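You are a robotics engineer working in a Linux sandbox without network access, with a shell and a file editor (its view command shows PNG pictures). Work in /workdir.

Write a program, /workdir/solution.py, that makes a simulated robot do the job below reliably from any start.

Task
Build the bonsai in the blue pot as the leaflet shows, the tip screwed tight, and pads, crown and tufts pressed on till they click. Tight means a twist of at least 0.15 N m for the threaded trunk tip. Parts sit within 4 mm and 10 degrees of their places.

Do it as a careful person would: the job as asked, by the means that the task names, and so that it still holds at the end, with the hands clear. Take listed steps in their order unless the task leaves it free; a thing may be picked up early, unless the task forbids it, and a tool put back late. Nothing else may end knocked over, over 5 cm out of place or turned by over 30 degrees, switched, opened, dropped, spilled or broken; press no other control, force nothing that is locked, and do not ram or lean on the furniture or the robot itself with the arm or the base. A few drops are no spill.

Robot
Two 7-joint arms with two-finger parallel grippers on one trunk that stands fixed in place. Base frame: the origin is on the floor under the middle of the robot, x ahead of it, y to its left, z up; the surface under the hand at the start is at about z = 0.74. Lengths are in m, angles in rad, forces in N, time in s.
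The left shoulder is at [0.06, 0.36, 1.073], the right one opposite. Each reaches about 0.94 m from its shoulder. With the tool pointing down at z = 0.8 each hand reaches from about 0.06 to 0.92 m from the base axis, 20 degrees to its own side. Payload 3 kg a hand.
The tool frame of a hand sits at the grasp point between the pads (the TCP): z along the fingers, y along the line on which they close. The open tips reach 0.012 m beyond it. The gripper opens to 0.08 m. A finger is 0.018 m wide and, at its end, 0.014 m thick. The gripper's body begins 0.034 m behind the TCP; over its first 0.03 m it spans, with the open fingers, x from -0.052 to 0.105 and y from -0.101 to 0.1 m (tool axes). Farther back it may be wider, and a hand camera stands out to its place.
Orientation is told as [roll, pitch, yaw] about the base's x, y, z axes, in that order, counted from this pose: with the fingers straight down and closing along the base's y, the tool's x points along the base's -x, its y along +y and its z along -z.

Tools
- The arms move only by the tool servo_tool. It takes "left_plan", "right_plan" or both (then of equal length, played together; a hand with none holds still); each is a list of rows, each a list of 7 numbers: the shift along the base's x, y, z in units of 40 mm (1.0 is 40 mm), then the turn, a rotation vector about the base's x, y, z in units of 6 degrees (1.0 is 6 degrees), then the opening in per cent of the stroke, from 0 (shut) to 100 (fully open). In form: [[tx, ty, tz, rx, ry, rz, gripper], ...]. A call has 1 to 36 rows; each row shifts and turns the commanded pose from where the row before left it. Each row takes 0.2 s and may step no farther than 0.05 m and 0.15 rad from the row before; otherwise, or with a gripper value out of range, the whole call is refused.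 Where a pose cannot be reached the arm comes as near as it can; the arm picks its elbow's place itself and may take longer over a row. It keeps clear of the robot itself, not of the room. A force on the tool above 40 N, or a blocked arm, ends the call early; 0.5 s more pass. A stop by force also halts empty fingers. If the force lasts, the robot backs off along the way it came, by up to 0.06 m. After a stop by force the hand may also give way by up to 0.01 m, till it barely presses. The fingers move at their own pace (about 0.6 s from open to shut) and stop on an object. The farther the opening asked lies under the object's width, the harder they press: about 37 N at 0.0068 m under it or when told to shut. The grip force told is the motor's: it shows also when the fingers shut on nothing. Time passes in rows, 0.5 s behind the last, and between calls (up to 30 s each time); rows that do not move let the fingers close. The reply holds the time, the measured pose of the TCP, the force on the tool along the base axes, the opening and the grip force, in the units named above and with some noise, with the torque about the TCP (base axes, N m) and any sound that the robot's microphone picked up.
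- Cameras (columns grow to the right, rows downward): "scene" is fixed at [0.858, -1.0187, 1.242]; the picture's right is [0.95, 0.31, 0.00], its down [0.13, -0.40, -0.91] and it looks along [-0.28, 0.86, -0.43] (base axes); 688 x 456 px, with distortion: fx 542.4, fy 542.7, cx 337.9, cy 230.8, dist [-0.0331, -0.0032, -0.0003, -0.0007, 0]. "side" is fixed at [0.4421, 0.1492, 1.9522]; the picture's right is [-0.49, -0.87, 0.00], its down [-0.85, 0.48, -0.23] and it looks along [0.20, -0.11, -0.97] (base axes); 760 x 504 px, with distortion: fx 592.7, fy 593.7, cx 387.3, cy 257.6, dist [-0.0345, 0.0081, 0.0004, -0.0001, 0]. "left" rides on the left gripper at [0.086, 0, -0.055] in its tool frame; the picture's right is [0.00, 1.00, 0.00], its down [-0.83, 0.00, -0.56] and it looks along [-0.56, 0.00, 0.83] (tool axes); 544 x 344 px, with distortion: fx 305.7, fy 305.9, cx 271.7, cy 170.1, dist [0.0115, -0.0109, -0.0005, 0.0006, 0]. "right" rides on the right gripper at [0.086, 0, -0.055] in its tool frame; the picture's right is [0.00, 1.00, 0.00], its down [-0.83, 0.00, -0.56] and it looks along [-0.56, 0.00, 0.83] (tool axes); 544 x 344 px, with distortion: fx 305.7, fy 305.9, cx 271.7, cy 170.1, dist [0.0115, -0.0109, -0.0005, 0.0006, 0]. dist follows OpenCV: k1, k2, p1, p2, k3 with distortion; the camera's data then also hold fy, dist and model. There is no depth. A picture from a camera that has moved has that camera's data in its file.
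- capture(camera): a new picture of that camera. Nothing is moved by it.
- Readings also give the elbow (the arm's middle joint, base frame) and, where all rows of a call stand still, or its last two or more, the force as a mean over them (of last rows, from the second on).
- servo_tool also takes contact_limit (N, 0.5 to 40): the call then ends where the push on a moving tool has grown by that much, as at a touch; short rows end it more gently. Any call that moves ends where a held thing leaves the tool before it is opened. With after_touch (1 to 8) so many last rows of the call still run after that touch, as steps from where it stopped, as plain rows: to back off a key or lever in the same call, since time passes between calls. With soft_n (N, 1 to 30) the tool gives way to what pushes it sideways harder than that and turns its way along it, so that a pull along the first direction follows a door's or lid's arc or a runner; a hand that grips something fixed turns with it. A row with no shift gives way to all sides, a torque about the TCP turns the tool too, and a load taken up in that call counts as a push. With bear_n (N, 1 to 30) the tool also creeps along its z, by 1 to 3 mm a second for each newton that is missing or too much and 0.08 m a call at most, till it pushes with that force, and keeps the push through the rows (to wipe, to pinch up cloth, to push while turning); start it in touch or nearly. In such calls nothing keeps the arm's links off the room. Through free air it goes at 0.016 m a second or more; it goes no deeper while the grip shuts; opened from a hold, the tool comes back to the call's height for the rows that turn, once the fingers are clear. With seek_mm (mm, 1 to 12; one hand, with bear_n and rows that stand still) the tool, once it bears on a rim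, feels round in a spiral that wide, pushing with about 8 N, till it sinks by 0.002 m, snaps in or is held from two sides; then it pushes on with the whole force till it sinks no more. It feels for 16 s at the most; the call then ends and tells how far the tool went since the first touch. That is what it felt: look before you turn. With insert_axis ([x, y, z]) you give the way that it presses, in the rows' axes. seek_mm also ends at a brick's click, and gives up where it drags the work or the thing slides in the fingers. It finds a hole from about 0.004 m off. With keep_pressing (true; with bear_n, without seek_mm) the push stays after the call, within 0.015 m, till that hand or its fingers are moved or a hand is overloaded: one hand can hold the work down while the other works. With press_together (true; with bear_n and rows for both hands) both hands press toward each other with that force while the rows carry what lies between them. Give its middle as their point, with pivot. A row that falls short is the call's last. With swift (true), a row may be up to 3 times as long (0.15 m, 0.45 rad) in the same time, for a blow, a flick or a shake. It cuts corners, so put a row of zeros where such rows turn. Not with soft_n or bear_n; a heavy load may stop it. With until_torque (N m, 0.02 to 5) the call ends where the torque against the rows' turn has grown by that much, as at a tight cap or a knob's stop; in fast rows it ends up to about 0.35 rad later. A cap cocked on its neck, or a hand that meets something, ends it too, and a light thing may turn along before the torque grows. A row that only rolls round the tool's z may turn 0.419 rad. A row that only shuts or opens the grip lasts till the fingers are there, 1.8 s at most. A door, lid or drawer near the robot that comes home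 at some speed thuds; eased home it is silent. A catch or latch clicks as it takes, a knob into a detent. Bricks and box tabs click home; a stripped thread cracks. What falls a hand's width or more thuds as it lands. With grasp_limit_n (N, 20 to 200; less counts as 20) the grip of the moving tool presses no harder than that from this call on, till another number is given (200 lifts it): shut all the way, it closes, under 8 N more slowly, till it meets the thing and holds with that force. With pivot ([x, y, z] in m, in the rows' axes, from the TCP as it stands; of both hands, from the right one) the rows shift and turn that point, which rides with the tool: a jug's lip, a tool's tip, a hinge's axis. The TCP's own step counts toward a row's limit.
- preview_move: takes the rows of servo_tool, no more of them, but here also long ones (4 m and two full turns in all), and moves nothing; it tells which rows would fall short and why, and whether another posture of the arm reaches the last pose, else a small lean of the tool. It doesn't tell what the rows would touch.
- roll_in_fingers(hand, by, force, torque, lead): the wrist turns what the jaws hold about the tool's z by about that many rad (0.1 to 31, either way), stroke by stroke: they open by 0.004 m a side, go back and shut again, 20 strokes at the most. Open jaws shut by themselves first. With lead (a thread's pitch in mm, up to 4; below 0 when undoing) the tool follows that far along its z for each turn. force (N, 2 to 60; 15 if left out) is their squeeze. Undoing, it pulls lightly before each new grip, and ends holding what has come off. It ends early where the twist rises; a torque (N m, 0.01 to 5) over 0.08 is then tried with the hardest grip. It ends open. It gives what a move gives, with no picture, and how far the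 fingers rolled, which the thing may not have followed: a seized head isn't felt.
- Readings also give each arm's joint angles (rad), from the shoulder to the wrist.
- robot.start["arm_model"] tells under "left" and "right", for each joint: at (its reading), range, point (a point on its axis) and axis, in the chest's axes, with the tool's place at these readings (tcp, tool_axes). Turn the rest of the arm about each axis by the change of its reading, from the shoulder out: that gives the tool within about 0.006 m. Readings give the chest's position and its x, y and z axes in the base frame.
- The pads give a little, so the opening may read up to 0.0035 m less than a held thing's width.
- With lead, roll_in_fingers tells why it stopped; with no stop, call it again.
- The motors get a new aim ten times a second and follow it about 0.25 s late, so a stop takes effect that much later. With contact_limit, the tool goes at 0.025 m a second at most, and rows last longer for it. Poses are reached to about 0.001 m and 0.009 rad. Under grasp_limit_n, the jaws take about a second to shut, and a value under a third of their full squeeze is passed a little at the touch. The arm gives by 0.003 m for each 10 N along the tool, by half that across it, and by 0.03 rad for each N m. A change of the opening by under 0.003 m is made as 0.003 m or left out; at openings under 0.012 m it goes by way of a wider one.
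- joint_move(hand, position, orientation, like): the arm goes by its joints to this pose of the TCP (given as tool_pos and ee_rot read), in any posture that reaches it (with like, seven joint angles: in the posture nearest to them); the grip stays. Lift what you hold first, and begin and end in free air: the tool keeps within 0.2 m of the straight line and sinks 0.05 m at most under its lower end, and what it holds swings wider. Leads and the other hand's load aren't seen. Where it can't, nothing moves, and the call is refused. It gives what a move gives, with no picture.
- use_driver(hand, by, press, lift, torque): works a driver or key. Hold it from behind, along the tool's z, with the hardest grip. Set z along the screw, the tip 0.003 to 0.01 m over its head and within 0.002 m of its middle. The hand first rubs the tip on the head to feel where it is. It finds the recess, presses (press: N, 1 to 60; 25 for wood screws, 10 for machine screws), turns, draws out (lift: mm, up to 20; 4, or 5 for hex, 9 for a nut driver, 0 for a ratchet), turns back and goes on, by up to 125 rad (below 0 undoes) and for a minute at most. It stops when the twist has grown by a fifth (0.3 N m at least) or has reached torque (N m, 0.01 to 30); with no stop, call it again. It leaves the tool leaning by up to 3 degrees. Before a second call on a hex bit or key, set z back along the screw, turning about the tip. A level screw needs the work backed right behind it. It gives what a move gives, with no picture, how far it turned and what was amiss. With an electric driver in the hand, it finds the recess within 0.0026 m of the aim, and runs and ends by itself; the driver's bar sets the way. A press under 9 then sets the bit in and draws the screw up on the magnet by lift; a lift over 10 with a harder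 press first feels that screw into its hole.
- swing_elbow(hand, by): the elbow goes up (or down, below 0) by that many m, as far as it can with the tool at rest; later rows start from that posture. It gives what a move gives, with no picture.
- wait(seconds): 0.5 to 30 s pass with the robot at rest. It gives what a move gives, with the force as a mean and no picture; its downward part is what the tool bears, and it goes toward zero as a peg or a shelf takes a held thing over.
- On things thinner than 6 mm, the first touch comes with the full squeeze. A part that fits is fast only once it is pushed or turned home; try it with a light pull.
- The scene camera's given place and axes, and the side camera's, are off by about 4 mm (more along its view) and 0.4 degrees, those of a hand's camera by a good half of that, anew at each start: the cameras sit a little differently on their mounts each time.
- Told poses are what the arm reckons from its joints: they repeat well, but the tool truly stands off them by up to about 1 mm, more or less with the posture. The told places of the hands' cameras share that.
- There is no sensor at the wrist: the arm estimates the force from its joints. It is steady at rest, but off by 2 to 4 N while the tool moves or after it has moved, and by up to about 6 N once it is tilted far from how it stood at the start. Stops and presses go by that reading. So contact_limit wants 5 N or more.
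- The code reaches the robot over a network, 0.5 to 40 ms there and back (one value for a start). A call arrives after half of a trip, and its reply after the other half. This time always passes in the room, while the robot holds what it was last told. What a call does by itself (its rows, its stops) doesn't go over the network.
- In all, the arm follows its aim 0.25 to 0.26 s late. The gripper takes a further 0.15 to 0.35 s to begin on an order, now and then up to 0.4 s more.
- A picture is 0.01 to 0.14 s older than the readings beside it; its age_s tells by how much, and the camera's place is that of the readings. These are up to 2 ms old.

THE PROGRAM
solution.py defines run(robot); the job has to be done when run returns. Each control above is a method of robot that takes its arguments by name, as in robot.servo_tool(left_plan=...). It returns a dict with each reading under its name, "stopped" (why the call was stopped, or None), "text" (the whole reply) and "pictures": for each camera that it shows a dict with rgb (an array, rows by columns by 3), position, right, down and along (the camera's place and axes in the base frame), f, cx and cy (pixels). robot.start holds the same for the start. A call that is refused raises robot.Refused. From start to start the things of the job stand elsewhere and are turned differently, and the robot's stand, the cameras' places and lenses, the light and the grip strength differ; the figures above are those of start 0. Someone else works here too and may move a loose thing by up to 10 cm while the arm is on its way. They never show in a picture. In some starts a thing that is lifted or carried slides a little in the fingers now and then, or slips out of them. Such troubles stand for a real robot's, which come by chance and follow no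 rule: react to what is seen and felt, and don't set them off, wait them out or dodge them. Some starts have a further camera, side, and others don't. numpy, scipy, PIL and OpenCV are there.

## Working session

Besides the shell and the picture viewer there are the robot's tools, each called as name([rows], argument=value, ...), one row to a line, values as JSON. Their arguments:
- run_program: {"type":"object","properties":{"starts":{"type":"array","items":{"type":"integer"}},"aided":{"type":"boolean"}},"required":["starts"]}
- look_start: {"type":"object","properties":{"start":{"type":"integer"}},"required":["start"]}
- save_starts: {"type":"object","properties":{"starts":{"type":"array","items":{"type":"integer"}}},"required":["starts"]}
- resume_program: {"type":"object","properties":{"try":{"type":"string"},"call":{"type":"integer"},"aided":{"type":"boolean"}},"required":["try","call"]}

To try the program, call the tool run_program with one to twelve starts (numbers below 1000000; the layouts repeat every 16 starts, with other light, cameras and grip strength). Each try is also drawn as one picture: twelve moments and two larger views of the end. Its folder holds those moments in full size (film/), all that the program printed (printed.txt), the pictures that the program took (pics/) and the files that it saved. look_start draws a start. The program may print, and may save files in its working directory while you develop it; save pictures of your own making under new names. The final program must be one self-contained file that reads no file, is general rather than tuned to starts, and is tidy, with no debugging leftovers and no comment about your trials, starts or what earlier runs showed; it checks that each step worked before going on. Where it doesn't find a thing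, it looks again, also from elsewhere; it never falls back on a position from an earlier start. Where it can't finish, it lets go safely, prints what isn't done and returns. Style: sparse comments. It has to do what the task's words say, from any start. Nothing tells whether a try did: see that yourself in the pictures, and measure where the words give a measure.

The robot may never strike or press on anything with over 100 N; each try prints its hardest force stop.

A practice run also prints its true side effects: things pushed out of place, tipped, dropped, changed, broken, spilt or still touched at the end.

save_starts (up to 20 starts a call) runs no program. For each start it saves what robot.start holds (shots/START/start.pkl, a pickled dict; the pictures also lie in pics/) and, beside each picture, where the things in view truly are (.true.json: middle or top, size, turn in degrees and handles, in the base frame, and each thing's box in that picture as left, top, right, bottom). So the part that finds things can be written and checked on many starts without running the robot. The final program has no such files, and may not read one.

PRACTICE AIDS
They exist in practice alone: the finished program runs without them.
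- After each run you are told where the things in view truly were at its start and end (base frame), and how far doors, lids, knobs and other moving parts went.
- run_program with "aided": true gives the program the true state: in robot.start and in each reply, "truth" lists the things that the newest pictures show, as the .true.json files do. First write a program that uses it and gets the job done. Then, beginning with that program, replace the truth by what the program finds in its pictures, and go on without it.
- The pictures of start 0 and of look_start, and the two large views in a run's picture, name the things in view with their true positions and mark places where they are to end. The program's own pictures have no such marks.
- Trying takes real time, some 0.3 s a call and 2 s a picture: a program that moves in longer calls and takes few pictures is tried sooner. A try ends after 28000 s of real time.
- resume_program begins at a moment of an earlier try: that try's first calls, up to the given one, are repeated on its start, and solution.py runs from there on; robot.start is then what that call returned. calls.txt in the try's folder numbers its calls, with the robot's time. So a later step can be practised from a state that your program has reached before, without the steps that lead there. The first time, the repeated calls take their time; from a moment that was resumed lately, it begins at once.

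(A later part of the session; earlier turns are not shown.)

View /workdir/tmp/ov0.png

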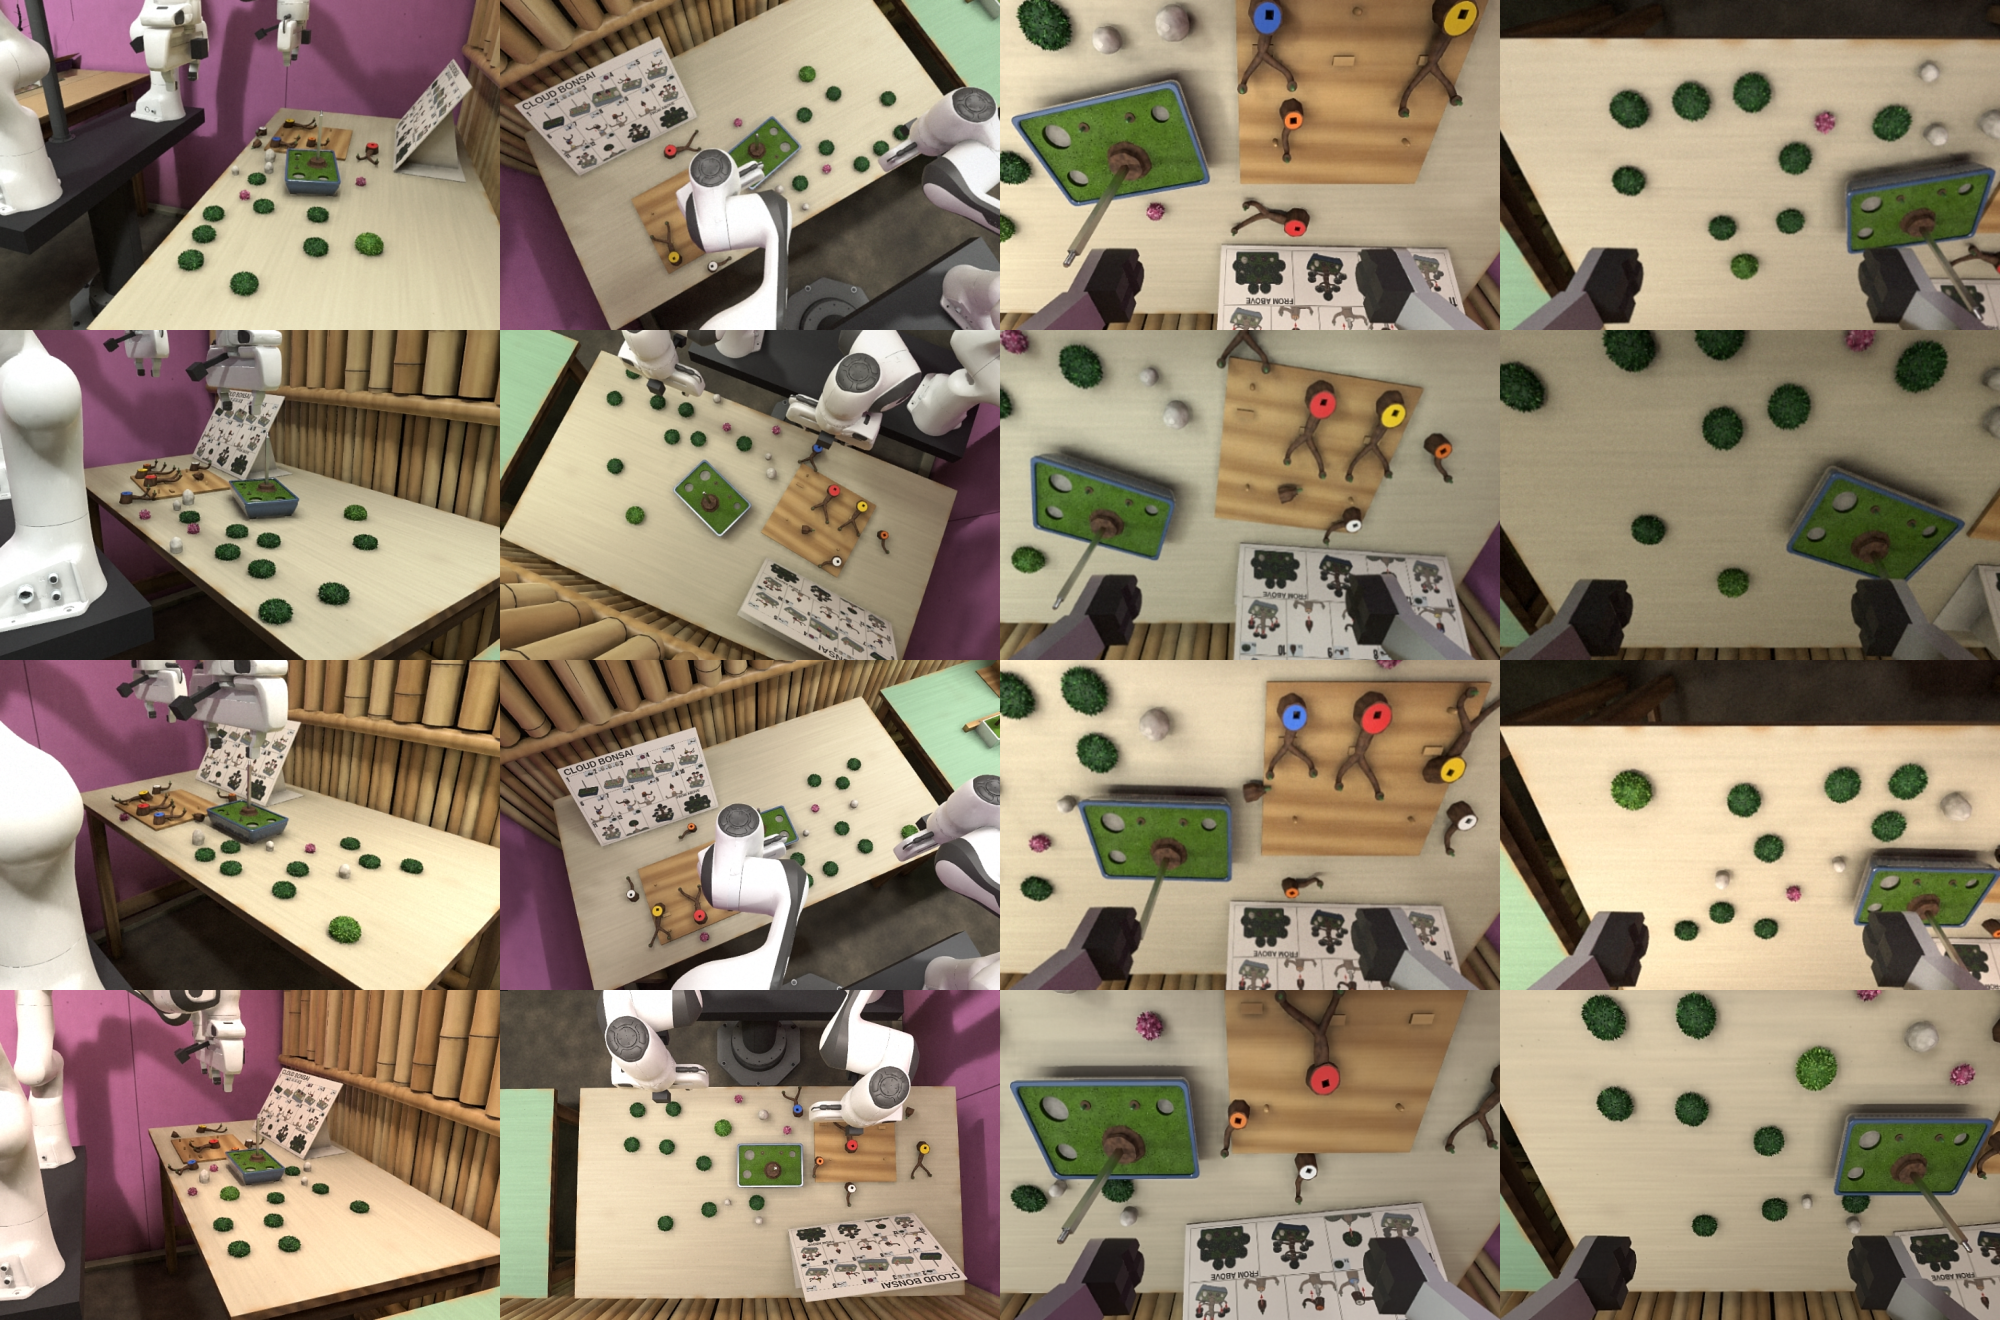

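View /workdir/tmp/ov1.png

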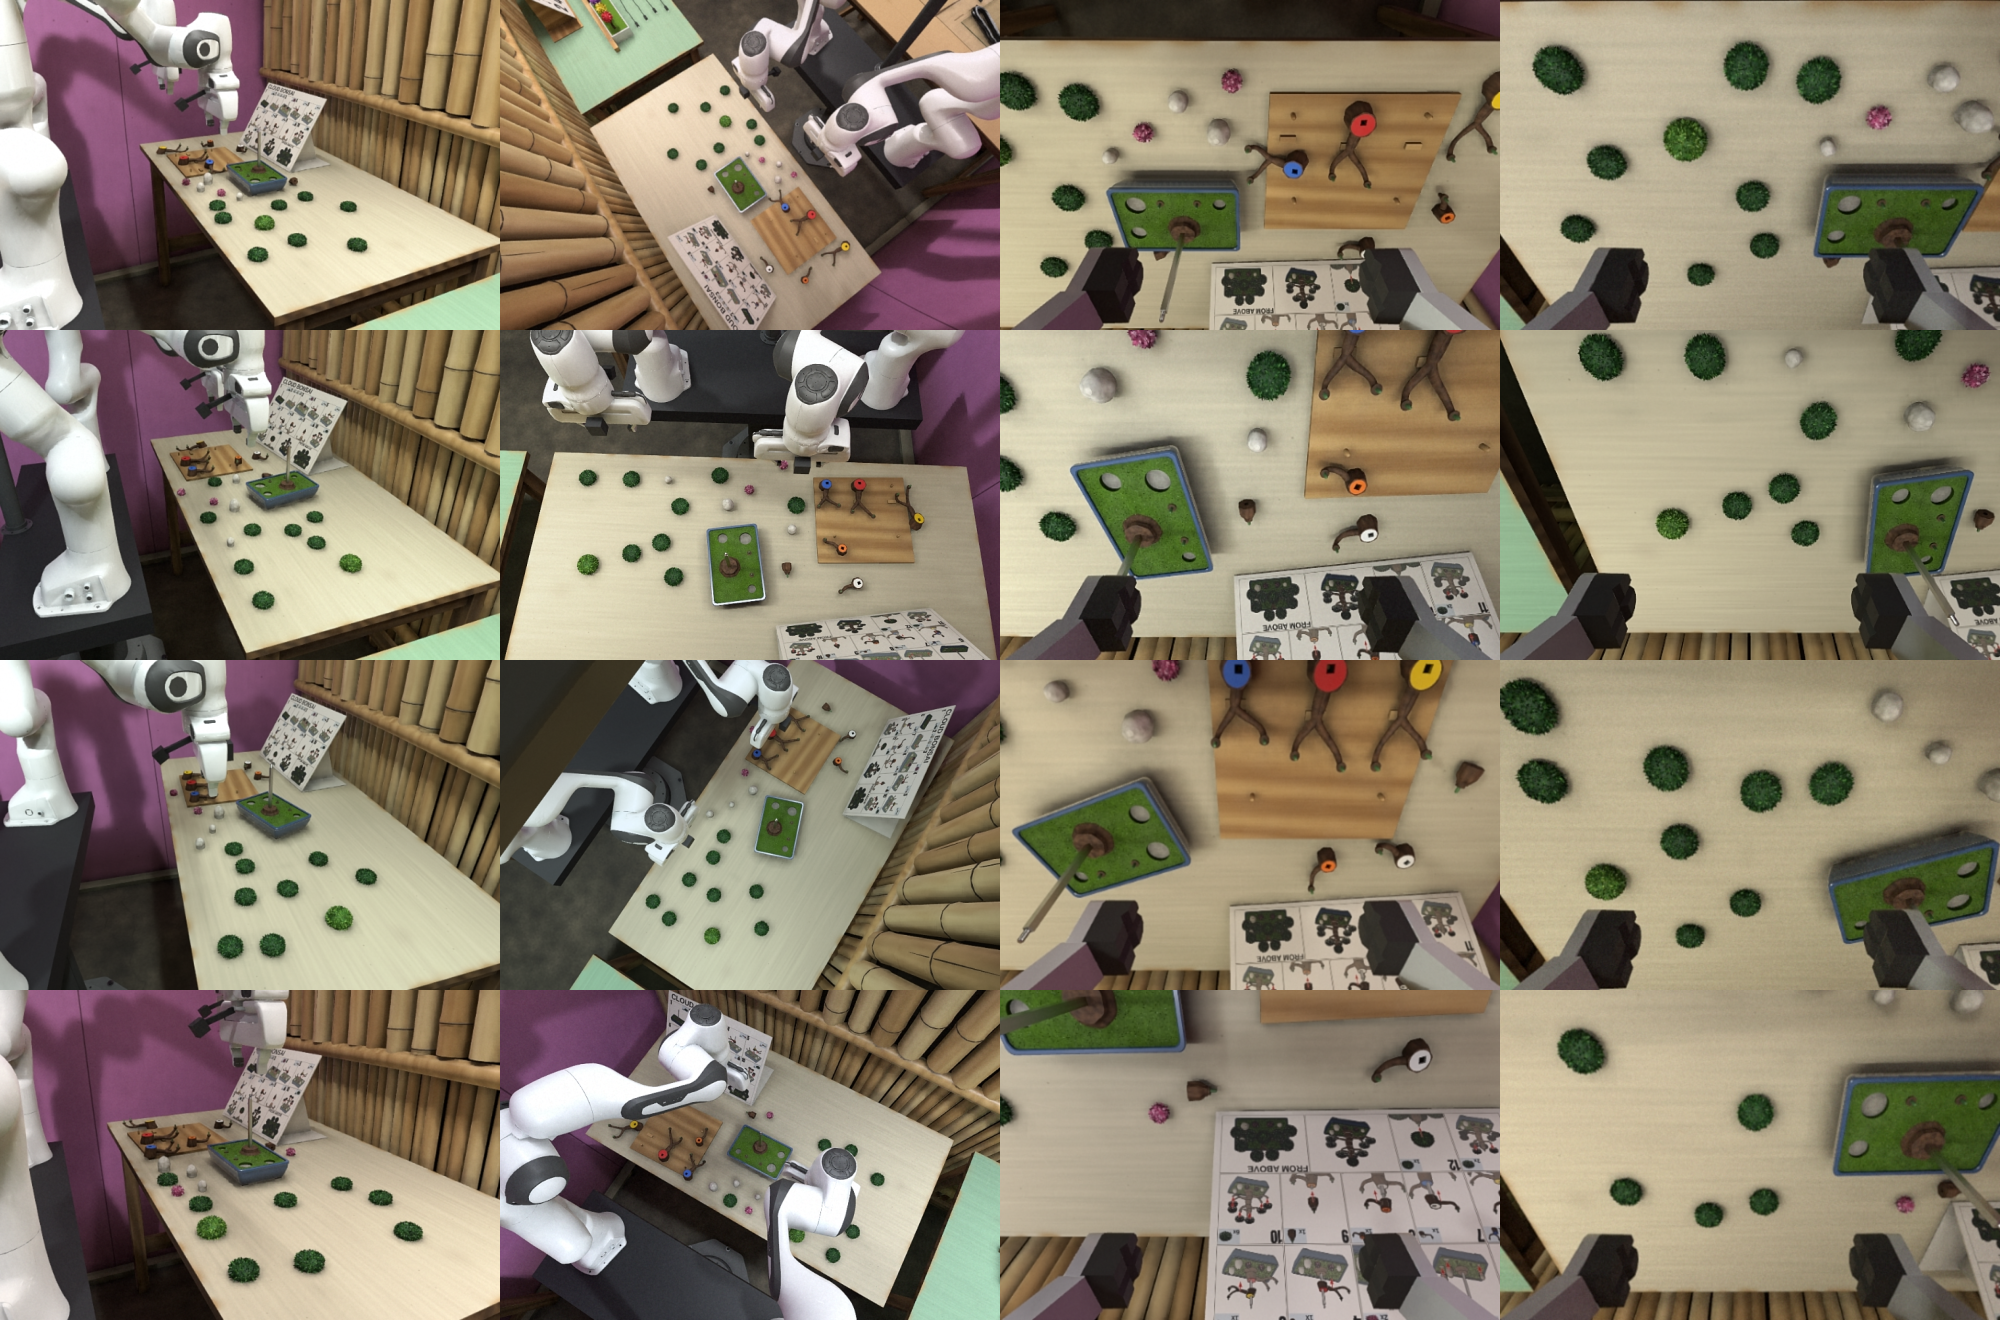

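```bash
cd /workdir; cat > tmp/truth.py <<'E'
import json,glob,sys
def truth(s):
    T={}
    for f in glob.glob(f'/workdir/shots/{s}/pics/*.true.json'):
        for t in json.load(open(f))['things']:
            T[(t['name'],tuple(t['centre']))]=t
    return sorted(T.values(),key=lambda t:t['name'])
if __name__=='__main__':
    names=set()
    for s in range(16):
        T=truth(s)
        for t in T: names.add(t['name'])
        print(s,[(t['name'].split()[0],*t['centre'][:2],t['yaw'],t['tilt']) for t in T if 'trunk' in t['name'] or 'pot' in t['name']])
    print(names)
    seen=set()
    for s in range(16):
        for t in truth(s):
            k=(t['name'],tuple(t['size']))
            if k not in seen: seen.add(k); print(s,{a:b for a,b in t.items() if a!='box'})
E
python3 tmp/truth.py | cut -c1-330 | head -70; python3 -c "
import cv2,numpy as np
a=cv2.imread('/workdir/tmp/ov2.png');b=cv2.imread('/workdir/tmp/ov3.png')
cv2.imwrite('/workdir/tmp/ov23.png',np.hstack([a[:,500:1500],b[:,500:1500]]))"
```

```text
0 [('glazed', 0.72, -0.035, -78.0, 0), ('medium', 0.601, 0.156, -91.0, 0), ('thick', 0.614, 0.353, -4.0, 0), ('thickest', 0.868, 0.169, 86.0, 7), ('thin', 0.489, 0.243, 76.0, 0), ('thinnest', 0.703, 0.189, 4.0, 0)]
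1 [('glazed', 0.608, -0.198, -112.0, 0), ('medium', 0.353, 0.042, -100.0, 4), ('thick', 0.493, 0.235, -12.0, 0), ('thickest', 0.479, 0.131, 174.0, 0), ('thin', 0.648, 0.205, 119.0, 0), ('thinnest', 0.525, 0.342, 37.0, 0)]
2 [('glazed', 0.698, -0.032, -92.0, 0), ('medium', 0.551, 0.156, -91.0, 0), ('thick', 0.547, 0.37, 162.0, 8), ('thickest', 0.565, 0.248, -178.0, 0), ('thin', 0.691, 0.421, 166.0, 0), ('thinnest', 0.809, 0.194, 125.0, 0)]
3 [('glazed', 0.695, 0.02, -90.0, 0), ('medium', 0.484, 0.104, 102.0, 10), ('thick', 0.683, 0.53, -11.0, 7), ('thickest', 0.591, 0.277, 19.0, 3), ('thin', 0.789, 0.277, 161.0, 0), ('thinnest', 0.701, 0.175, -14.0, 0)]
4 [('glazed', 0.745, 0.07, -90.0, 0), ('medium', 0.649, 0.233, 179.0, 14), ('thick', 0.578, 0.54, -3.0, 7), ('thickest', 0.615, 0.348, -178.0, 0), ('thin', 0.843, 0.405, 83.0, 0), ('thinnest', 0.736, 0.533, -144.0, 0)]
5 [('glazed', 0.663, -0.08, -171.0, 0), ('medium', 0.444, 0.175, -89.0, 0), ('thick', 0.476, 0.41, -160.0, 18), ('thickest', 0.454, 0.268, -176.0, 0), ('thin', 0.704, 0.232, 109.0, 0), ('thinnest', 0.6, 0.191, -105.0, 0)]
6 [('glazed', 0.736, 0.109, 110.0, 0), ('medium', 0.551, 0.306, -91.0, 0), ('thick', 0.564, 0.503, -4.0, 0), ('thickest', 0.565, 0.398, -178.0, 0), ('thin', 0.768, 0.547, 55.0, 0), ('thinnest', 0.809, 0.435, -15.0, 0)]
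7 [('glazed', 0.591, 0.015, -89.0, 0), ('medium', 0.415, 0.209, -94.0, 4), ('thick', 0.419, 0.521, 131.0, 10), ('thickest', 0.446, 0.329, -176.0, 0), ('thin', 0.678, 0.39, 104.0, 0), ('thinnest', 0.539, 0.241, 7.0, 0)]
8 [('glazed', 0.591, -0.021, -82.0, 0), ('medium', 0.491, 0.195, 62.0, 4), ('thick', 0.403, 0.527, 119.0, 7), ('thickest', 0.383, 0.336, 146.0, 2), ('thin', 0.549, 0.401, 116.0, 0), ('thinnest', 0.712, -0.021, 96.0, 0)]
9 [('glazed', 0.634, -0.08, 169.0, 0), ('medium', 0.574, 0.081, 113.0, 10), ('thick', 0.501, 0.411, 32.0, 15), ('thickest', 0.515, 0.248, -178.0, 0), ('thin', 0.695, 0.379, -1.0, 18), ('thinnest', 0.696, 0.331, -178.0, 20)]
10 [('glazed', 0.645, 0.02, -90.0, 0), ('medium', 0.479, 0.22, -95.0, 0), ('thick', 0.51, 0.468, -16.0, 19), ('thickest', 0.493, 0.341, 19.0, 7), ('thin', 0.654, 0.457, -83.0, 0), ('thinnest', 0.772, 0.273, -54.0, 0)]
11 [('glazed', 0.764, 0.073, 11.0, 0), ('medium', 0.724, 0.237, 157.0, 11), ('thick', 0.576, 0.519, 72.0, 14), ('thickest', 0.563, 0.339, -177.0, 0), ('thin', 0.784, 0.564, -171.0, 0), ('thinnest', 0.818, 0.446, 30.0, 0)]
12 [('glazed', 0.751, -0.043, 23.0, 0), ('medium', 0.555, 0.098, 91.0, 10), ('thick', 0.724, 0.445, 25.0, 7), ('thickest', 0.496, 0.38, -167.0, 3), ('thin', 0.692, 0.153, 81.0, 0), ('thinnest', 0.748, 0.186, 78.0, 0)]
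13 [('glazed', 0.729, 0.074, 178.0, 0), ('medium', 0.514, 0.19, -99.0, 4), ('thick', 0.536, 0.475, -169.0, 7), ('thickest', 0.552, 0.295, -178.0, 0), ('thin', 0.8, 0.219, -4.0, 0), ('thinnest', 0.776, 0.344, -174.0, 0)]
14 [('glazed', 0.645, 0.02, -90.0, 0), ('medium', 0.505, 0.26, -96.0, 0), ('thick', 0.549, 0.535, 44.0, 13), ('thickest', 0.526, 0.352, 177.0, 0), ('thin', 0.782, 0.143, -149.0, 0), ('thinnest', 0.74, 0.338, 5.0, 21)]
15 [('glazed', 0.645, 0.02, -90.0, 0), ('medium', 0.451, 0.162, -83.0, 15), ('thick', 0.615, 0.377, -106.0, 7), ('thickest', 0.475, 0.285, -152.0, 2), ('thin', 0.891, 0.11, -69.0, 0), ('thinnest', 0.63, 0.201, -25.0, 0)]
{'large rock', 'blossom tuft', 'glazed pot', 'foliage pad', 'small rock', 'thinnest trunk section', 'thin trunk section', 'medium trunk section', 'thick trunk section', 'medium rock', 'thickest trunk section'}
0 {'name': 'blossom tuft', 'centre': [0.856, -0.023, 0.75], 'size': [0.027, 0.027, 0.02], 'yaw': 152.0, 'tilt': 0, 'foot_top_z': [0.74, 0.76]}
0 {'name': 'foliage pad', 'centre': [0.683, -0.497, 0.75], 'size': [0.05, 0.05, 0.021], 'yaw': 6.0, 'tilt': 0, 'foot_top_z': [0.74, 0.761]}
0 {'name': 'glazed pot', 'centre': [0.72, -0.035, 0.839], 'size': [0.21, 0.14, 0.199], 'yaw': -78.0, 'tilt': 0, 'foot_top_z': [0.74, 0.939]}
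0 {'name': 'large rock', 'centre': [0.581, 0.051, 0.76], 'size': [0.036, 0.036, 0.04], 'yaw': -60.0, 'tilt': 0, 'foot_top_z': [0.74, 0.78]}
0 {'name': 'medium rock', 'centre': [0.597, -0.028, 0.755], 'size': [0.027, 0.028, 0.031], 'yaw': 109.0, 'tilt': 0, 'foot_top_z': [0.74, 0.771]}
0 {'name': 'medium trunk section', 'centre': [0.601, 0.156, 0.768], 'size': [0.069, 0.099, 0.038], 'yaw': -91.0, 'tilt': 0, 'foot_top_z': [0.749, 0.787]}
0 {'name': 'small rock', 'centre': [0.511, -0.069, 0.753], 'size': [0.023, 0.021, 0.026], 'yaw': -135.0, 'tilt': 0, 'foot_top_z': [0.74, 0.766]}
0 {'name': 'thick trunk section', 'centre': [0.614, 0.353, 0.768], 'size': [0.132, 0.068, 0.038], 'yaw': -4.0, 'tilt': 0, 'foot_top_z': [0.749, 0.786]}
0 {'name': 'thickest trunk section', 'centre': [0.868, 0.169, 0.755], 'size': [0.131, 0.07, 0.038], 'yaw': 86.0, 'tilt': 7, 'foot_top_z': [0.728, 0.783]}
0 {'name': 'thin trunk section', 'centre': [0.489, 0.243, 0.759], 'size': [0.08, 0.033, 0.038], 'yaw': 76.0, 'tilt': 0, 'foot_top_z': [0.74, 0.778]}
0 {'name': 'thinnest trunk section', 'centre': [0.703, 0.189, 0.768], 'size': [0.076, 0.031, 0.038], 'yaw': 4.0, 'tilt': 0, 'foot_top_z': [0.749, 0.786]}
```

View /workdir/tmp/ov23.png

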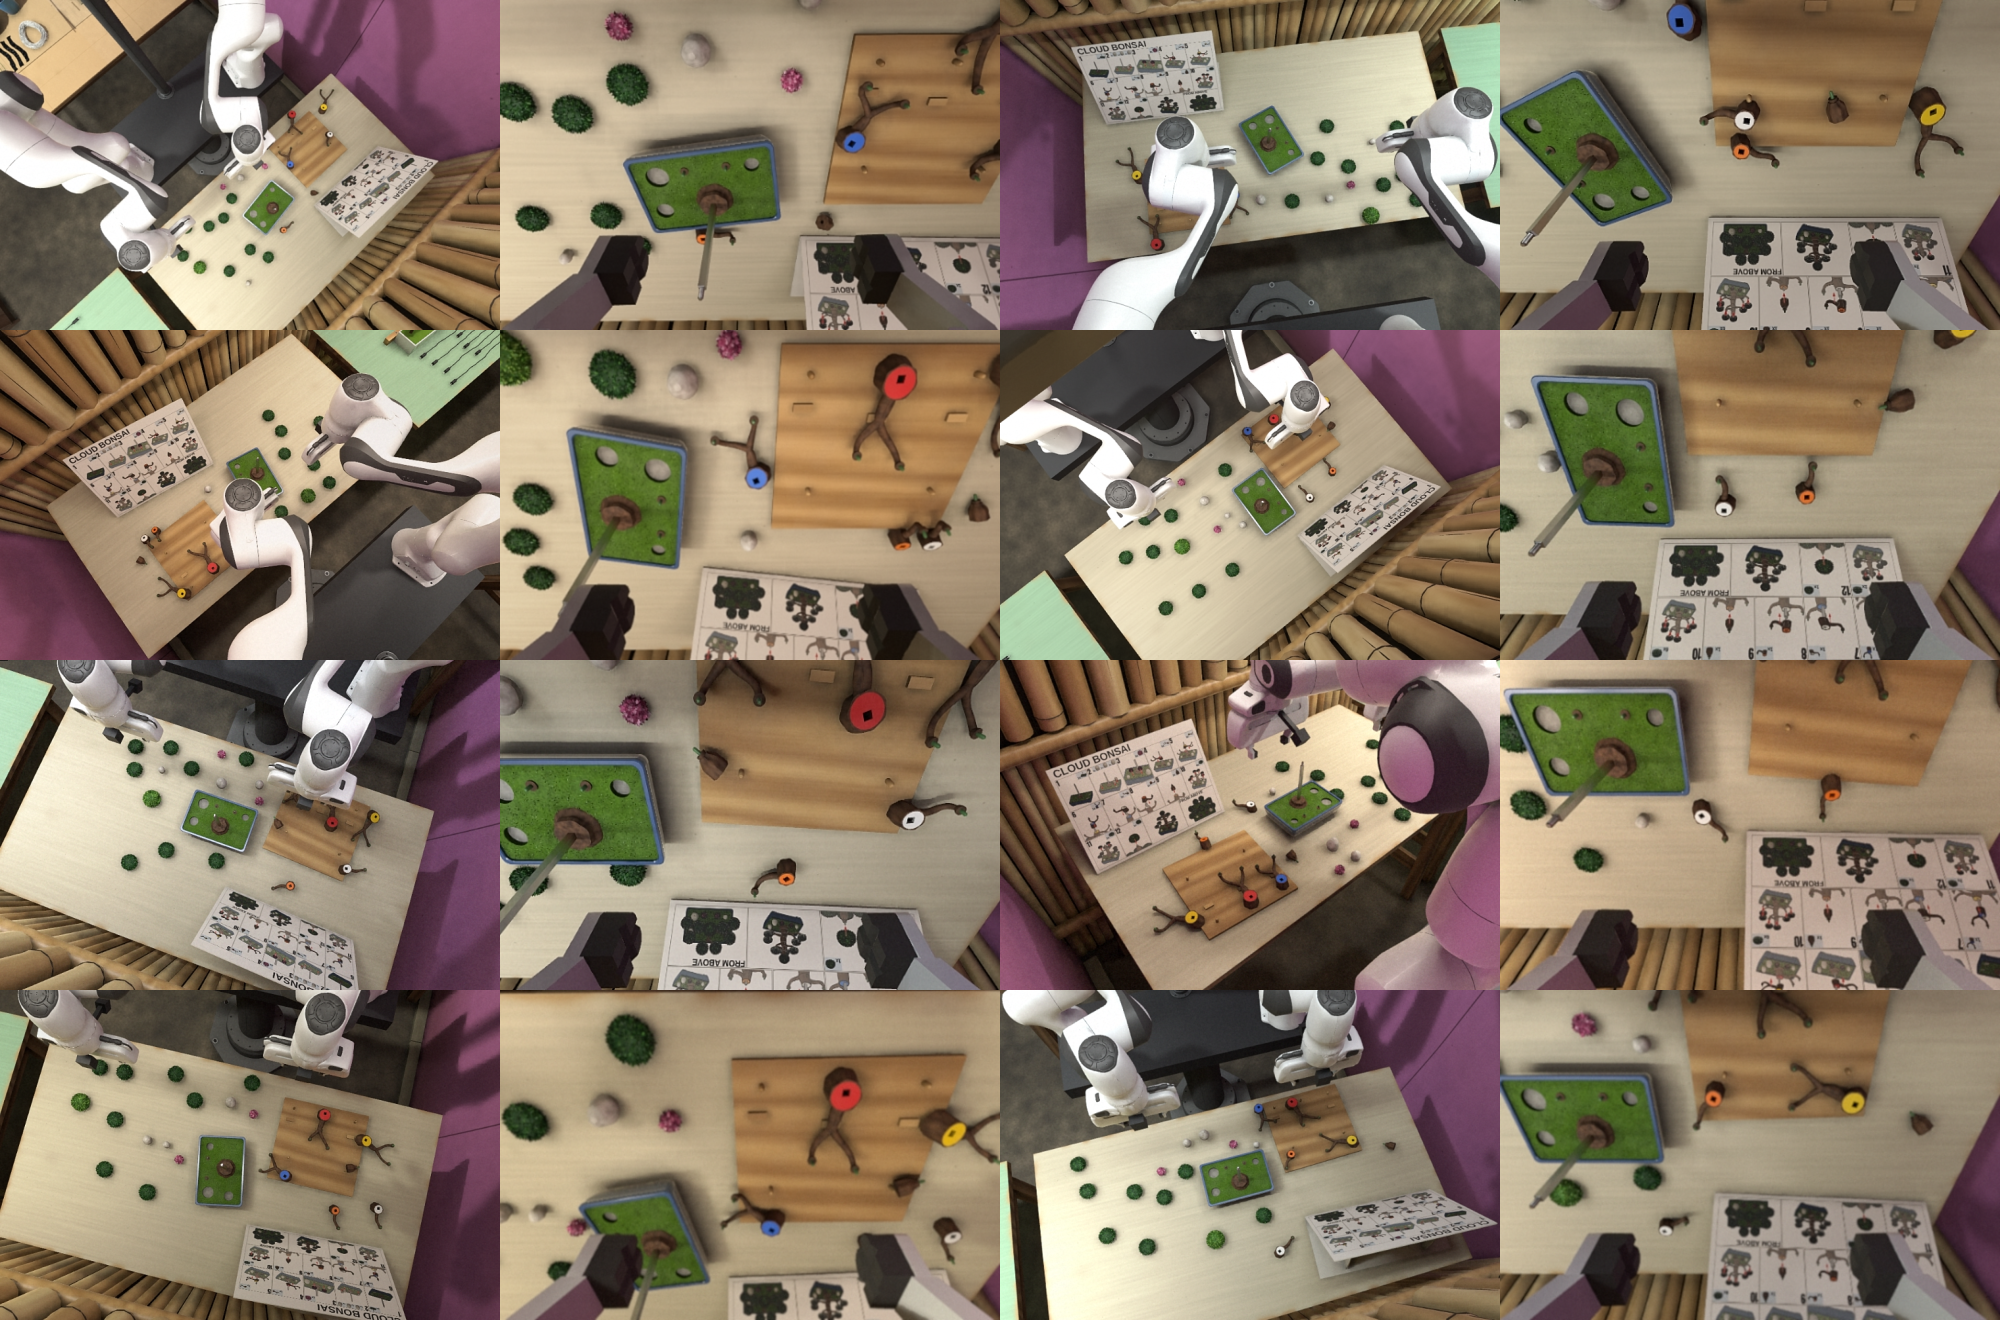

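```bash
cd /workdir; cat > tmp/geo.py <<'E'
import numpy as np, cv2, json
def load(path):
    c=json.load(open(path.replace('.png','.json')))
    c={k:(np.array(v) if isinstance(v,list) else v) for k,v in c.items()}
    c['rgb']=cv2.imread(path)[:,:,::-1].copy()
    return c
def K(c): return np.array([[c['f'],0,c['cx']],[0,c.get('fy',c['f']),c['cy']],[0,0,1.]])
def Rc(c): return np.array([c['right'],c['down'],c['along']],float).T
def ray(c,uv):
    n=cv2.undistortPoints(np.array(uv,float).reshape(-1,1,2),K(c),np.array(c['dist'],float)).reshape(-1,2)
    d=np.c_[n,np.ones(len(n))]@Rc(c).T
    return d/np.linalg.norm(d,axis=1)[:,None]
def proj(c,P):
    q=(np.array(P,float).reshape(-1,3)-c['position'])@Rc(c)
    return cv2.projectPoints(q,np.zeros(3),np.zeros(3),K(c),np.array(c['dist'],float))[0].reshape(-1,2)
def onz(c,uv,z):
    d=ray(c,uv); return c['position']+d*((z-c['position'][2])/d[:,2])[:,None]
def tri(obs):
    A=np.zeros((3,3));b=np.zeros(3)
    for c,uv in obs:
        d=ray(c,uv)[0];M=np.eye(3)-np.outer(d,d);A+=M;b+=M@c['position']
    return np.linalg.solve(A,b)
E
cd tmp; python3 -c "
from geo import *
a=load('../shots/0/pics/000_scene.png');b=load('../shots/0/pics/000_side.png');l=load('../shots/0/pics/000_left.png')
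print(tri([(a,(650,119)),(b,(243,57))]))
print(tri([(a,(624,82)),(b,(23,160))]))
print(tri([(a,(542,229)),(b,(299,181)),(l,(240,256))]))
print(tri([(b,(121,267)),(l,(493,258))]))
"
```

```text
[1.09027112 0.08147919 1.00842106]
[1.10306543 0.50168042 1.00732961]
[0.93346409 0.0880339  0.75799699]
[0.94436971 0.50536358 0.74938414]
```

```bash
cd /workdir; cat > tmp/lib0.py <<'E'
import numpy as np, cv2, json, time
from scipy.spatial.transform import Rotation as Rot
R0=np.diag([-1.,1.,-1.])
def rz(a): return Rot.from_euler('z',a).as_matrix()
def ry(a): return Rot.from_euler('y',a).as_matrix()
def rx(a): return Rot.from_euler('x',a).as_matrix()
class Bot:
    def __init__(s,robot):
        s.r=robot; s.last=robot.start; s.grip={'left':100,'right':100}
    def pose(s,h):
        return np.array(s.last[h+'_tool_pos']), Rot.from_euler('xyz',s.last[h+'_ee_rot']).as_matrix()@R0
    def rows(s,h,p,R,step=0.045,grip=None,turn=0.14):
        p0,Ra=s.pose(h)
        if R is None: R=Ra
        w=Rot.from_matrix(R@Ra.T).as_rotvec(); d=np.array(p)-p0
        n=int(max(1,np.ceil(np.linalg.norm(d)/step),np.ceil(np.linalg.norm(w)/turn)))
        if grip is not None: s.grip[h]=grip
        return [[*(d/n/0.04),*(np.degrees(w)/n/6),s.grip[h]]]*n
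    def go(s,h,p,R=None,step=0.045,grip=None,**kw):
        rows=s.rows(h,p,R,step,grip)
        while rows:
            s.last=s.r.servo_tool(**{h+'_plan':[[float(v) for v in r] for r in rows[:36]]},**kw); rows=rows[36:]
            if s.last['stopped']: print('stopped',s.last['stopped']); break
        return s.last
    def snap(s,c):
        s.last=s.r.capture(camera=c); return s.last['pictures'][c]
CAM=np.array([0.086,0,-0.055])
E
cat tmp/lib0.py > solution.py; cat >> solution.py <<'E'
def run(robot):
    b=Bot(robot)
    R=ry(-np.radians(24))@R0
    n=np.array([-0.845,0,0.534])
    bot=np.array([0.935,0.088,0.755]); up=np.array([0.534,0,0.845]); 
    first=True
    for v in (0.245,0.165,0.085):
        ys=(0.09,0.21,0.33) if v!=0.165 else (0.33,0.21,0.09)
        for u in ys:
            c=bot+up*v+np.array([0.026,1,0])*u+n*0.15
            r=b.go('left',c-R@CAM,R)
            if first: print(r['text']); print(list(r.keys()), list(r['pictures'].keys())); first=False
            print(c-R@CAM,b.pose('left')[0],r['left_ee_rot'])
            b.snap('left')
    print(b.last['text'])
E
```

```text
(no output)
```

run_program(starts=[0], aided=true)

```text
start 0: the program crashed; ended at 3 s after 2 calls; force stops 0; side effects: none; picture: runs/002_start0/film.png
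truly, at the start (base frame, m): glazed pot middle [0.72, -0.035, 0.839], turned -78.0 degrees; large rock middle [0.581, 0.051, 0.76], turned -60.0 degrees; medium rock middle [0.597, -0.028, 0.755], turned 109.0 degrees; small rock middle [0.511, -0.069, 0.753], turned -135.0 degrees; thickest trunk section middle [0.868, 0.169, 0.755], turned 86.0 degrees; thick trunk section middle [0.614, 0.353, 0.768], turned -4.0 degrees; medium trunk section middle [0.601, 0.156, 0.768], turned -91.0 degrees; thin trunk section middle [0.489, 0.243, 0.759], turned 76.0 degrees; thinnest trunk section middle [0.703, 0.189, 0.768], turned 4.0 degrees; blossom tuft middle [0.856, -0.023, 0.75], turned 152.0 degrees; blossom tuft middle [0.581, -0.191, 0.75], turned 3.0 degrees; foliage pad middle [0.683, -0.497, 0.75], turned 6.0 degrees; foliage pad middle [0.539, -0.296, 0.75], turned 144.0 degrees; foliage pad middle [0.563, -0.467, 0.75], turned 43.0 degrees; foliage pad middle [0.583, -0.094, 0.75], turned 0.0 degrees; foliage pad middle [0.788, -0.349, 0.75], turned 141.0 degrees
truly, at the end (base frame, m): glazed pot middle [0.72, -0.035, 0.839], turned -78.0 degrees; large rock middle [0.581, 0.051, 0.76], turned -60.0 degrees; medium rock middle [0.597, -0.028, 0.755], turned 109.0 degrees; small rock middle [0.511, -0.069, 0.753], turned -135.0 degrees; thickest trunk section middle [0.868, 0.169, 0.755], turned 86.0 degrees; thick trunk section middle [0.614, 0.353, 0.768], turned -4.0 degrees; medium trunk section middle [0.601, 0.156, 0.768], turned -91.0 degrees; thin trunk section middle [0.489, 0.243, 0.759], turned 76.0 degrees; thinnest trunk section middle [0.703, 0.189, 0.768], turned 4.0 degrees; blossom tuft middle [0.856, -0.023, 0.75], turned 152.0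 degrees; blossom tuft middle [0.581, -0.191, 0.75], turned 3.0 degrees; foliage pad middle [0.683, -0.497, 0.75], turned 6.0 degrees; foliage pad middle [0.539, -0.296, 0.75], turned 144.0 degrees; foliage pad middle [0.563, -0.467, 0.75], turned 43.0 degrees; foliage pad middle [0.583, -0.094, 0.75], turned 0.0 degrees; foliage pad middle [0.788, -0.349, 0.75], turned 141.0 degrees
t: 2.5
left_tool_pos: [0.8804, 0.1633, 1.0304]
left_ee_rot: [-0.005, -0.26, 0.005]
left_force: [0.9, 2.5, -1.6]
left_moment: [-0.08, 0.08, -0.16]
left_gripper_width: 0.08
left_finger_force: 0.0
left_joint angles: [0.244, 1.115, 0.014, 0.489, -0.077, 1.286, 0.265]
left_elbow: [0.37, 0.2811, 1.1381]
left hand out of reach, approached as far as the arm can: row 7 (row 7: the arm is stretched; short by 0.033 m and 0.035 rad)
right_tool_pos: [0.4853, -0.2991, 1.061]
right_ee_rot: [0.0, 0.0, 0.0]
right_force: [1.1, 0.4, 0.4]
right_moment: [0.01, 0.08, 0.02]
right_gripper_width: 0.08
right_finger_force: 0.2
right_joint angles: [0.056, -0.346, 0.082, 2.464, 0.033, 1.021, 0.115]
right_elbow: [0.0301, -0.3551, 1.3982]
left joints allow a turn about the tool's z of: [4.014, -1.745]
chest position: [-0.0, 0.0, 1.073]
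chest axes: [[1.0, 0.0, 0.0], [0.0, 1.0, 0.0], [0.0, 0.0, 1.0]]
['stopped', 'text', 't', 'left_tool_pos', 'left_ee_rot', 'left_force', 'left_moment', 'left_gripper_width', 'left_finger_force', 'left_joint angles', 'left_elbow', 'left hand out of reach, approached as far as the arm can', 'right_tool_pos', 'right_ee_rot', 'right_force', 'right_moment', 'right_gripper_width', 'right_finger_force', 'right_joint angles', 'right_elbow', "left joints allow a turn about the tool's z of", 'chest position', 'chest axes', 'truth', 'pictures'] []
[1.04235542 0.178      1.02685935] [0.8804 0.1633 1.0304] [-0.005, -0.26, 0.005]
Traceback (most recent call last):
  File "solution.py", line 38, in run
    r=b.go('left',c-R@CAM,R)
  File "solution.py", line 20, in go
    rows=s.rows(h,p,R,step,grip)
  File "solution.py", line 13, in rows
    p0,Ra=s.pose(h)
          ~~~~~~^^^
  File "solution.py", line 11, in pose
    return np.array(s.last[h+'_tool_pos']), Rot.from_euler('xyz',s.last[h+'_ee_rot']).as_matrix()@R0
                    ~~~~~~^^^^^^^^^^^^^^^
KeyError: 'left_tool_pos'
```

```bash
cd /workdir; sed -i 's/s.last=s.r.capture(camera=c); return s.last\[.pictures.\]\[c\]/s.cap=s.r.capture(camera=c); return s.cap["pictures"][c]/' tmp/lib0.py; cat tmp/lib0.py > solution.py; cat >> solution.py <<'E'
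def run(robot):
    b=Bot(robot)
    bot=np.array([0.935,0.088,0.755]); up=np.array([0.534,0,0.845]); 
    for v,pitch,dist in ((0.215,50,0.19),(0.14,40,0.18),(0.06,26,0.18)):
        R=ry(-np.radians(pitch))@R0
        look=R@np.array([-0.56,0,0.83])
        ys=(0.09,0.21,0.33) if v!=0.14 else (0.33,0.21,0.09)
        for u in ys:
            c=bot+up*v+np.array([0.026,1,0])*u-look*dist
            r=b.go('left',c-R@CAM,R)
            print(c-R@CAM,b.pose('left')[0],r['left_ee_rot'])
            b.snap('left')
    print(b.cap['text'], b.cap.keys())
    print(robot.preview_move(left_plan=[[0,0,1,0,0,0,100],[10,0,0,0,0,0,100]]))
E
```

```text
(no output)
```

run_program(starts=[0])

```text
start 0: the program ran to its end; ended at 13 s after 19 calls; force stops 0; side effects: none; picture: runs/003_start0/film.png
truly, at the start (base frame, m): glazed pot middle [0.72, -0.035, 0.839], turned -78.0 degrees; large rock middle [0.581, 0.051, 0.76], turned -60.0 degrees; medium rock middle [0.597, -0.028, 0.755], turned 109.0 degrees; small rock middle [0.511, -0.069, 0.753], turned -135.0 degrees; thickest trunk section middle [0.868, 0.169, 0.755], turned 86.0 degrees; thick trunk section middle [0.614, 0.353, 0.768], turned -4.0 degrees; medium trunk section middle [0.601, 0.156, 0.768], turned -91.0 degrees; thin trunk section middle [0.489, 0.243, 0.759], turned 76.0 degrees; thinnest trunk section middle [0.703, 0.189, 0.768], turned 4.0 degrees; blossom tuft middle [0.856, -0.023, 0.75], turned 152.0 degrees; blossom tuft middle [0.581, -0.191, 0.75], turned 3.0 degrees; foliage pad middle [0.683, -0.497, 0.75], turned 6.0 degrees; foliage pad middle [0.539, -0.296, 0.75], turned 144.0 degrees; foliage pad middle [0.563, -0.467, 0.75], turned 43.0 degrees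; foliage pad middle [0.583, -0.094, 0.75], turned 0.0 degrees; foliage pad middle [0.788, -0.349, 0.75], turned 141.0 degrees
truly, at the end (base frame, m): glazed pot middle [0.72, -0.035, 0.839], turned -78.0 degrees; large rock middle [0.581, 0.051, 0.76], turned -60.0 degrees; medium rock middle [0.597, -0.028, 0.755], turned 109.0 degrees; small rock middle [0.511, -0.069, 0.753], turned -135.0 degrees; thickest trunk section middle [0.868, 0.169, 0.755], turned 86.0 degrees; thick trunk section middle [0.614, 0.353, 0.768], turned -4.0 degrees; medium trunk section middle [0.601, 0.156, 0.768], turned -91.0 degrees; thin trunk section middle [0.489, 0.243, 0.759], turned 76.0 degrees; thinnest trunk section middle [0.703, 0.189, 0.768], turned 4.0 degrees; blossom tuft middle [0.856, -0.023, 0.75], turned 152.0 degrees; blossom tuft middle [0.581, -0.191, 0.75], turned 3.0 degrees; foliage pad middle [0.683, -0.497, 0.75], turned 6.0 degrees; foliage pad middle [0.539, -0.296, 0.75], turned 144.0 degrees; foliage pad middle [0.563, -0.467, 0.75], turned 43.0 degrees; foliage pad middle [0.583, -0.094, 0.75], turned 0.0 degrees; foliage pad middle [0.788, -0.349, 0.75], turned 141.0 degrees
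[0.96036437 0.178      0.98706198] [0.9601 0.1779 0.9872] [-0.005, -0.867, 0.005]
[0.96348437 0.298      0.98706198] [0.9632 0.2987 0.9883] [0.002, -0.883, 0.0]
[0.96660437 0.418      0.98706198] [0.966  0.4177 0.9859] [0.004, -0.871, -0.007]
[0.94632339 0.418      0.93610134] [0.9471 0.4181 0.9358] [0.0, -0.698, 0.002]
[0.94320339 0.298      0.93610134] [0.9438 0.3002 0.9364] [0.0, -0.696, 0.002]
[0.94008339 0.178      0.93610134] [0.9399 0.1789 0.9357] [0.004, -0.696, 0.003]
[0.91469561 0.178      0.88405826] [0.9141 0.176  0.8847] [-0.011, -0.455, -0.002]
[0.91781561 0.298      0.88405826] [0.9182 0.2978 0.884 ] [0.0, -0.452, -0.002]
[0.92093561 0.418      0.88405826] [0.9204 0.4172 0.8837] [0.0, -0.45, -0.002]
taken dict_keys(['stopped', 'text', 'taken', 'pictures'])
{'stopped': None, 'text': 'left hand would fall short: row 2 (row 2: the arm is stretched; short by 0.373 m and 0.0 rad; no clear posture reaches the last pose from here)', 'left hand would fall short': 'row 2 (row 2: the arm is stretched; short by 0.373 m and 0.0 rad; no clear posture reaches the last pose from here)', 'pictures': {}}
```

```bash
cd /workdir; ls runs/003_start0 runs/003_start0/pics; python3 -c "
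import cv2,numpy as np,glob
f=sorted(glob.glob('runs/003_start0/pics/*left.png'))
f=[x for x in f if '000_' not in x]
im=[cv2.resize(cv2.imread(x)[::-1,::-1],None,fx=1.25,fy=1.25,interpolation=cv2.INTER_CUBIC) for x in f]
cv2.imwrite('tmp/a.png',np.vstack([np.hstack(im[0:3][::-1]),np.hstack(im[3:6]),np.hstack(im[6:9][::-1])]))"
```

```text
runs/003_start0:
calls.txt
film
film.png
pics
printed.txt
solution.py

runs/003_start0/pics:
000_left.json
000_left.png
000_right.json
000_right.png
000_scene.json
000_scene.png
000_side.json
000_side.png
002_left.json
002_left.png
004_left.json
004_left.png
007_left.json
007_left.png
009_left.json
009_left.png
011_left.json
011_left.png
013_left.json
013_left.png
016_left.json
016_left.png
018_left.json
018_left.png
020_left.json
020_left.png
```

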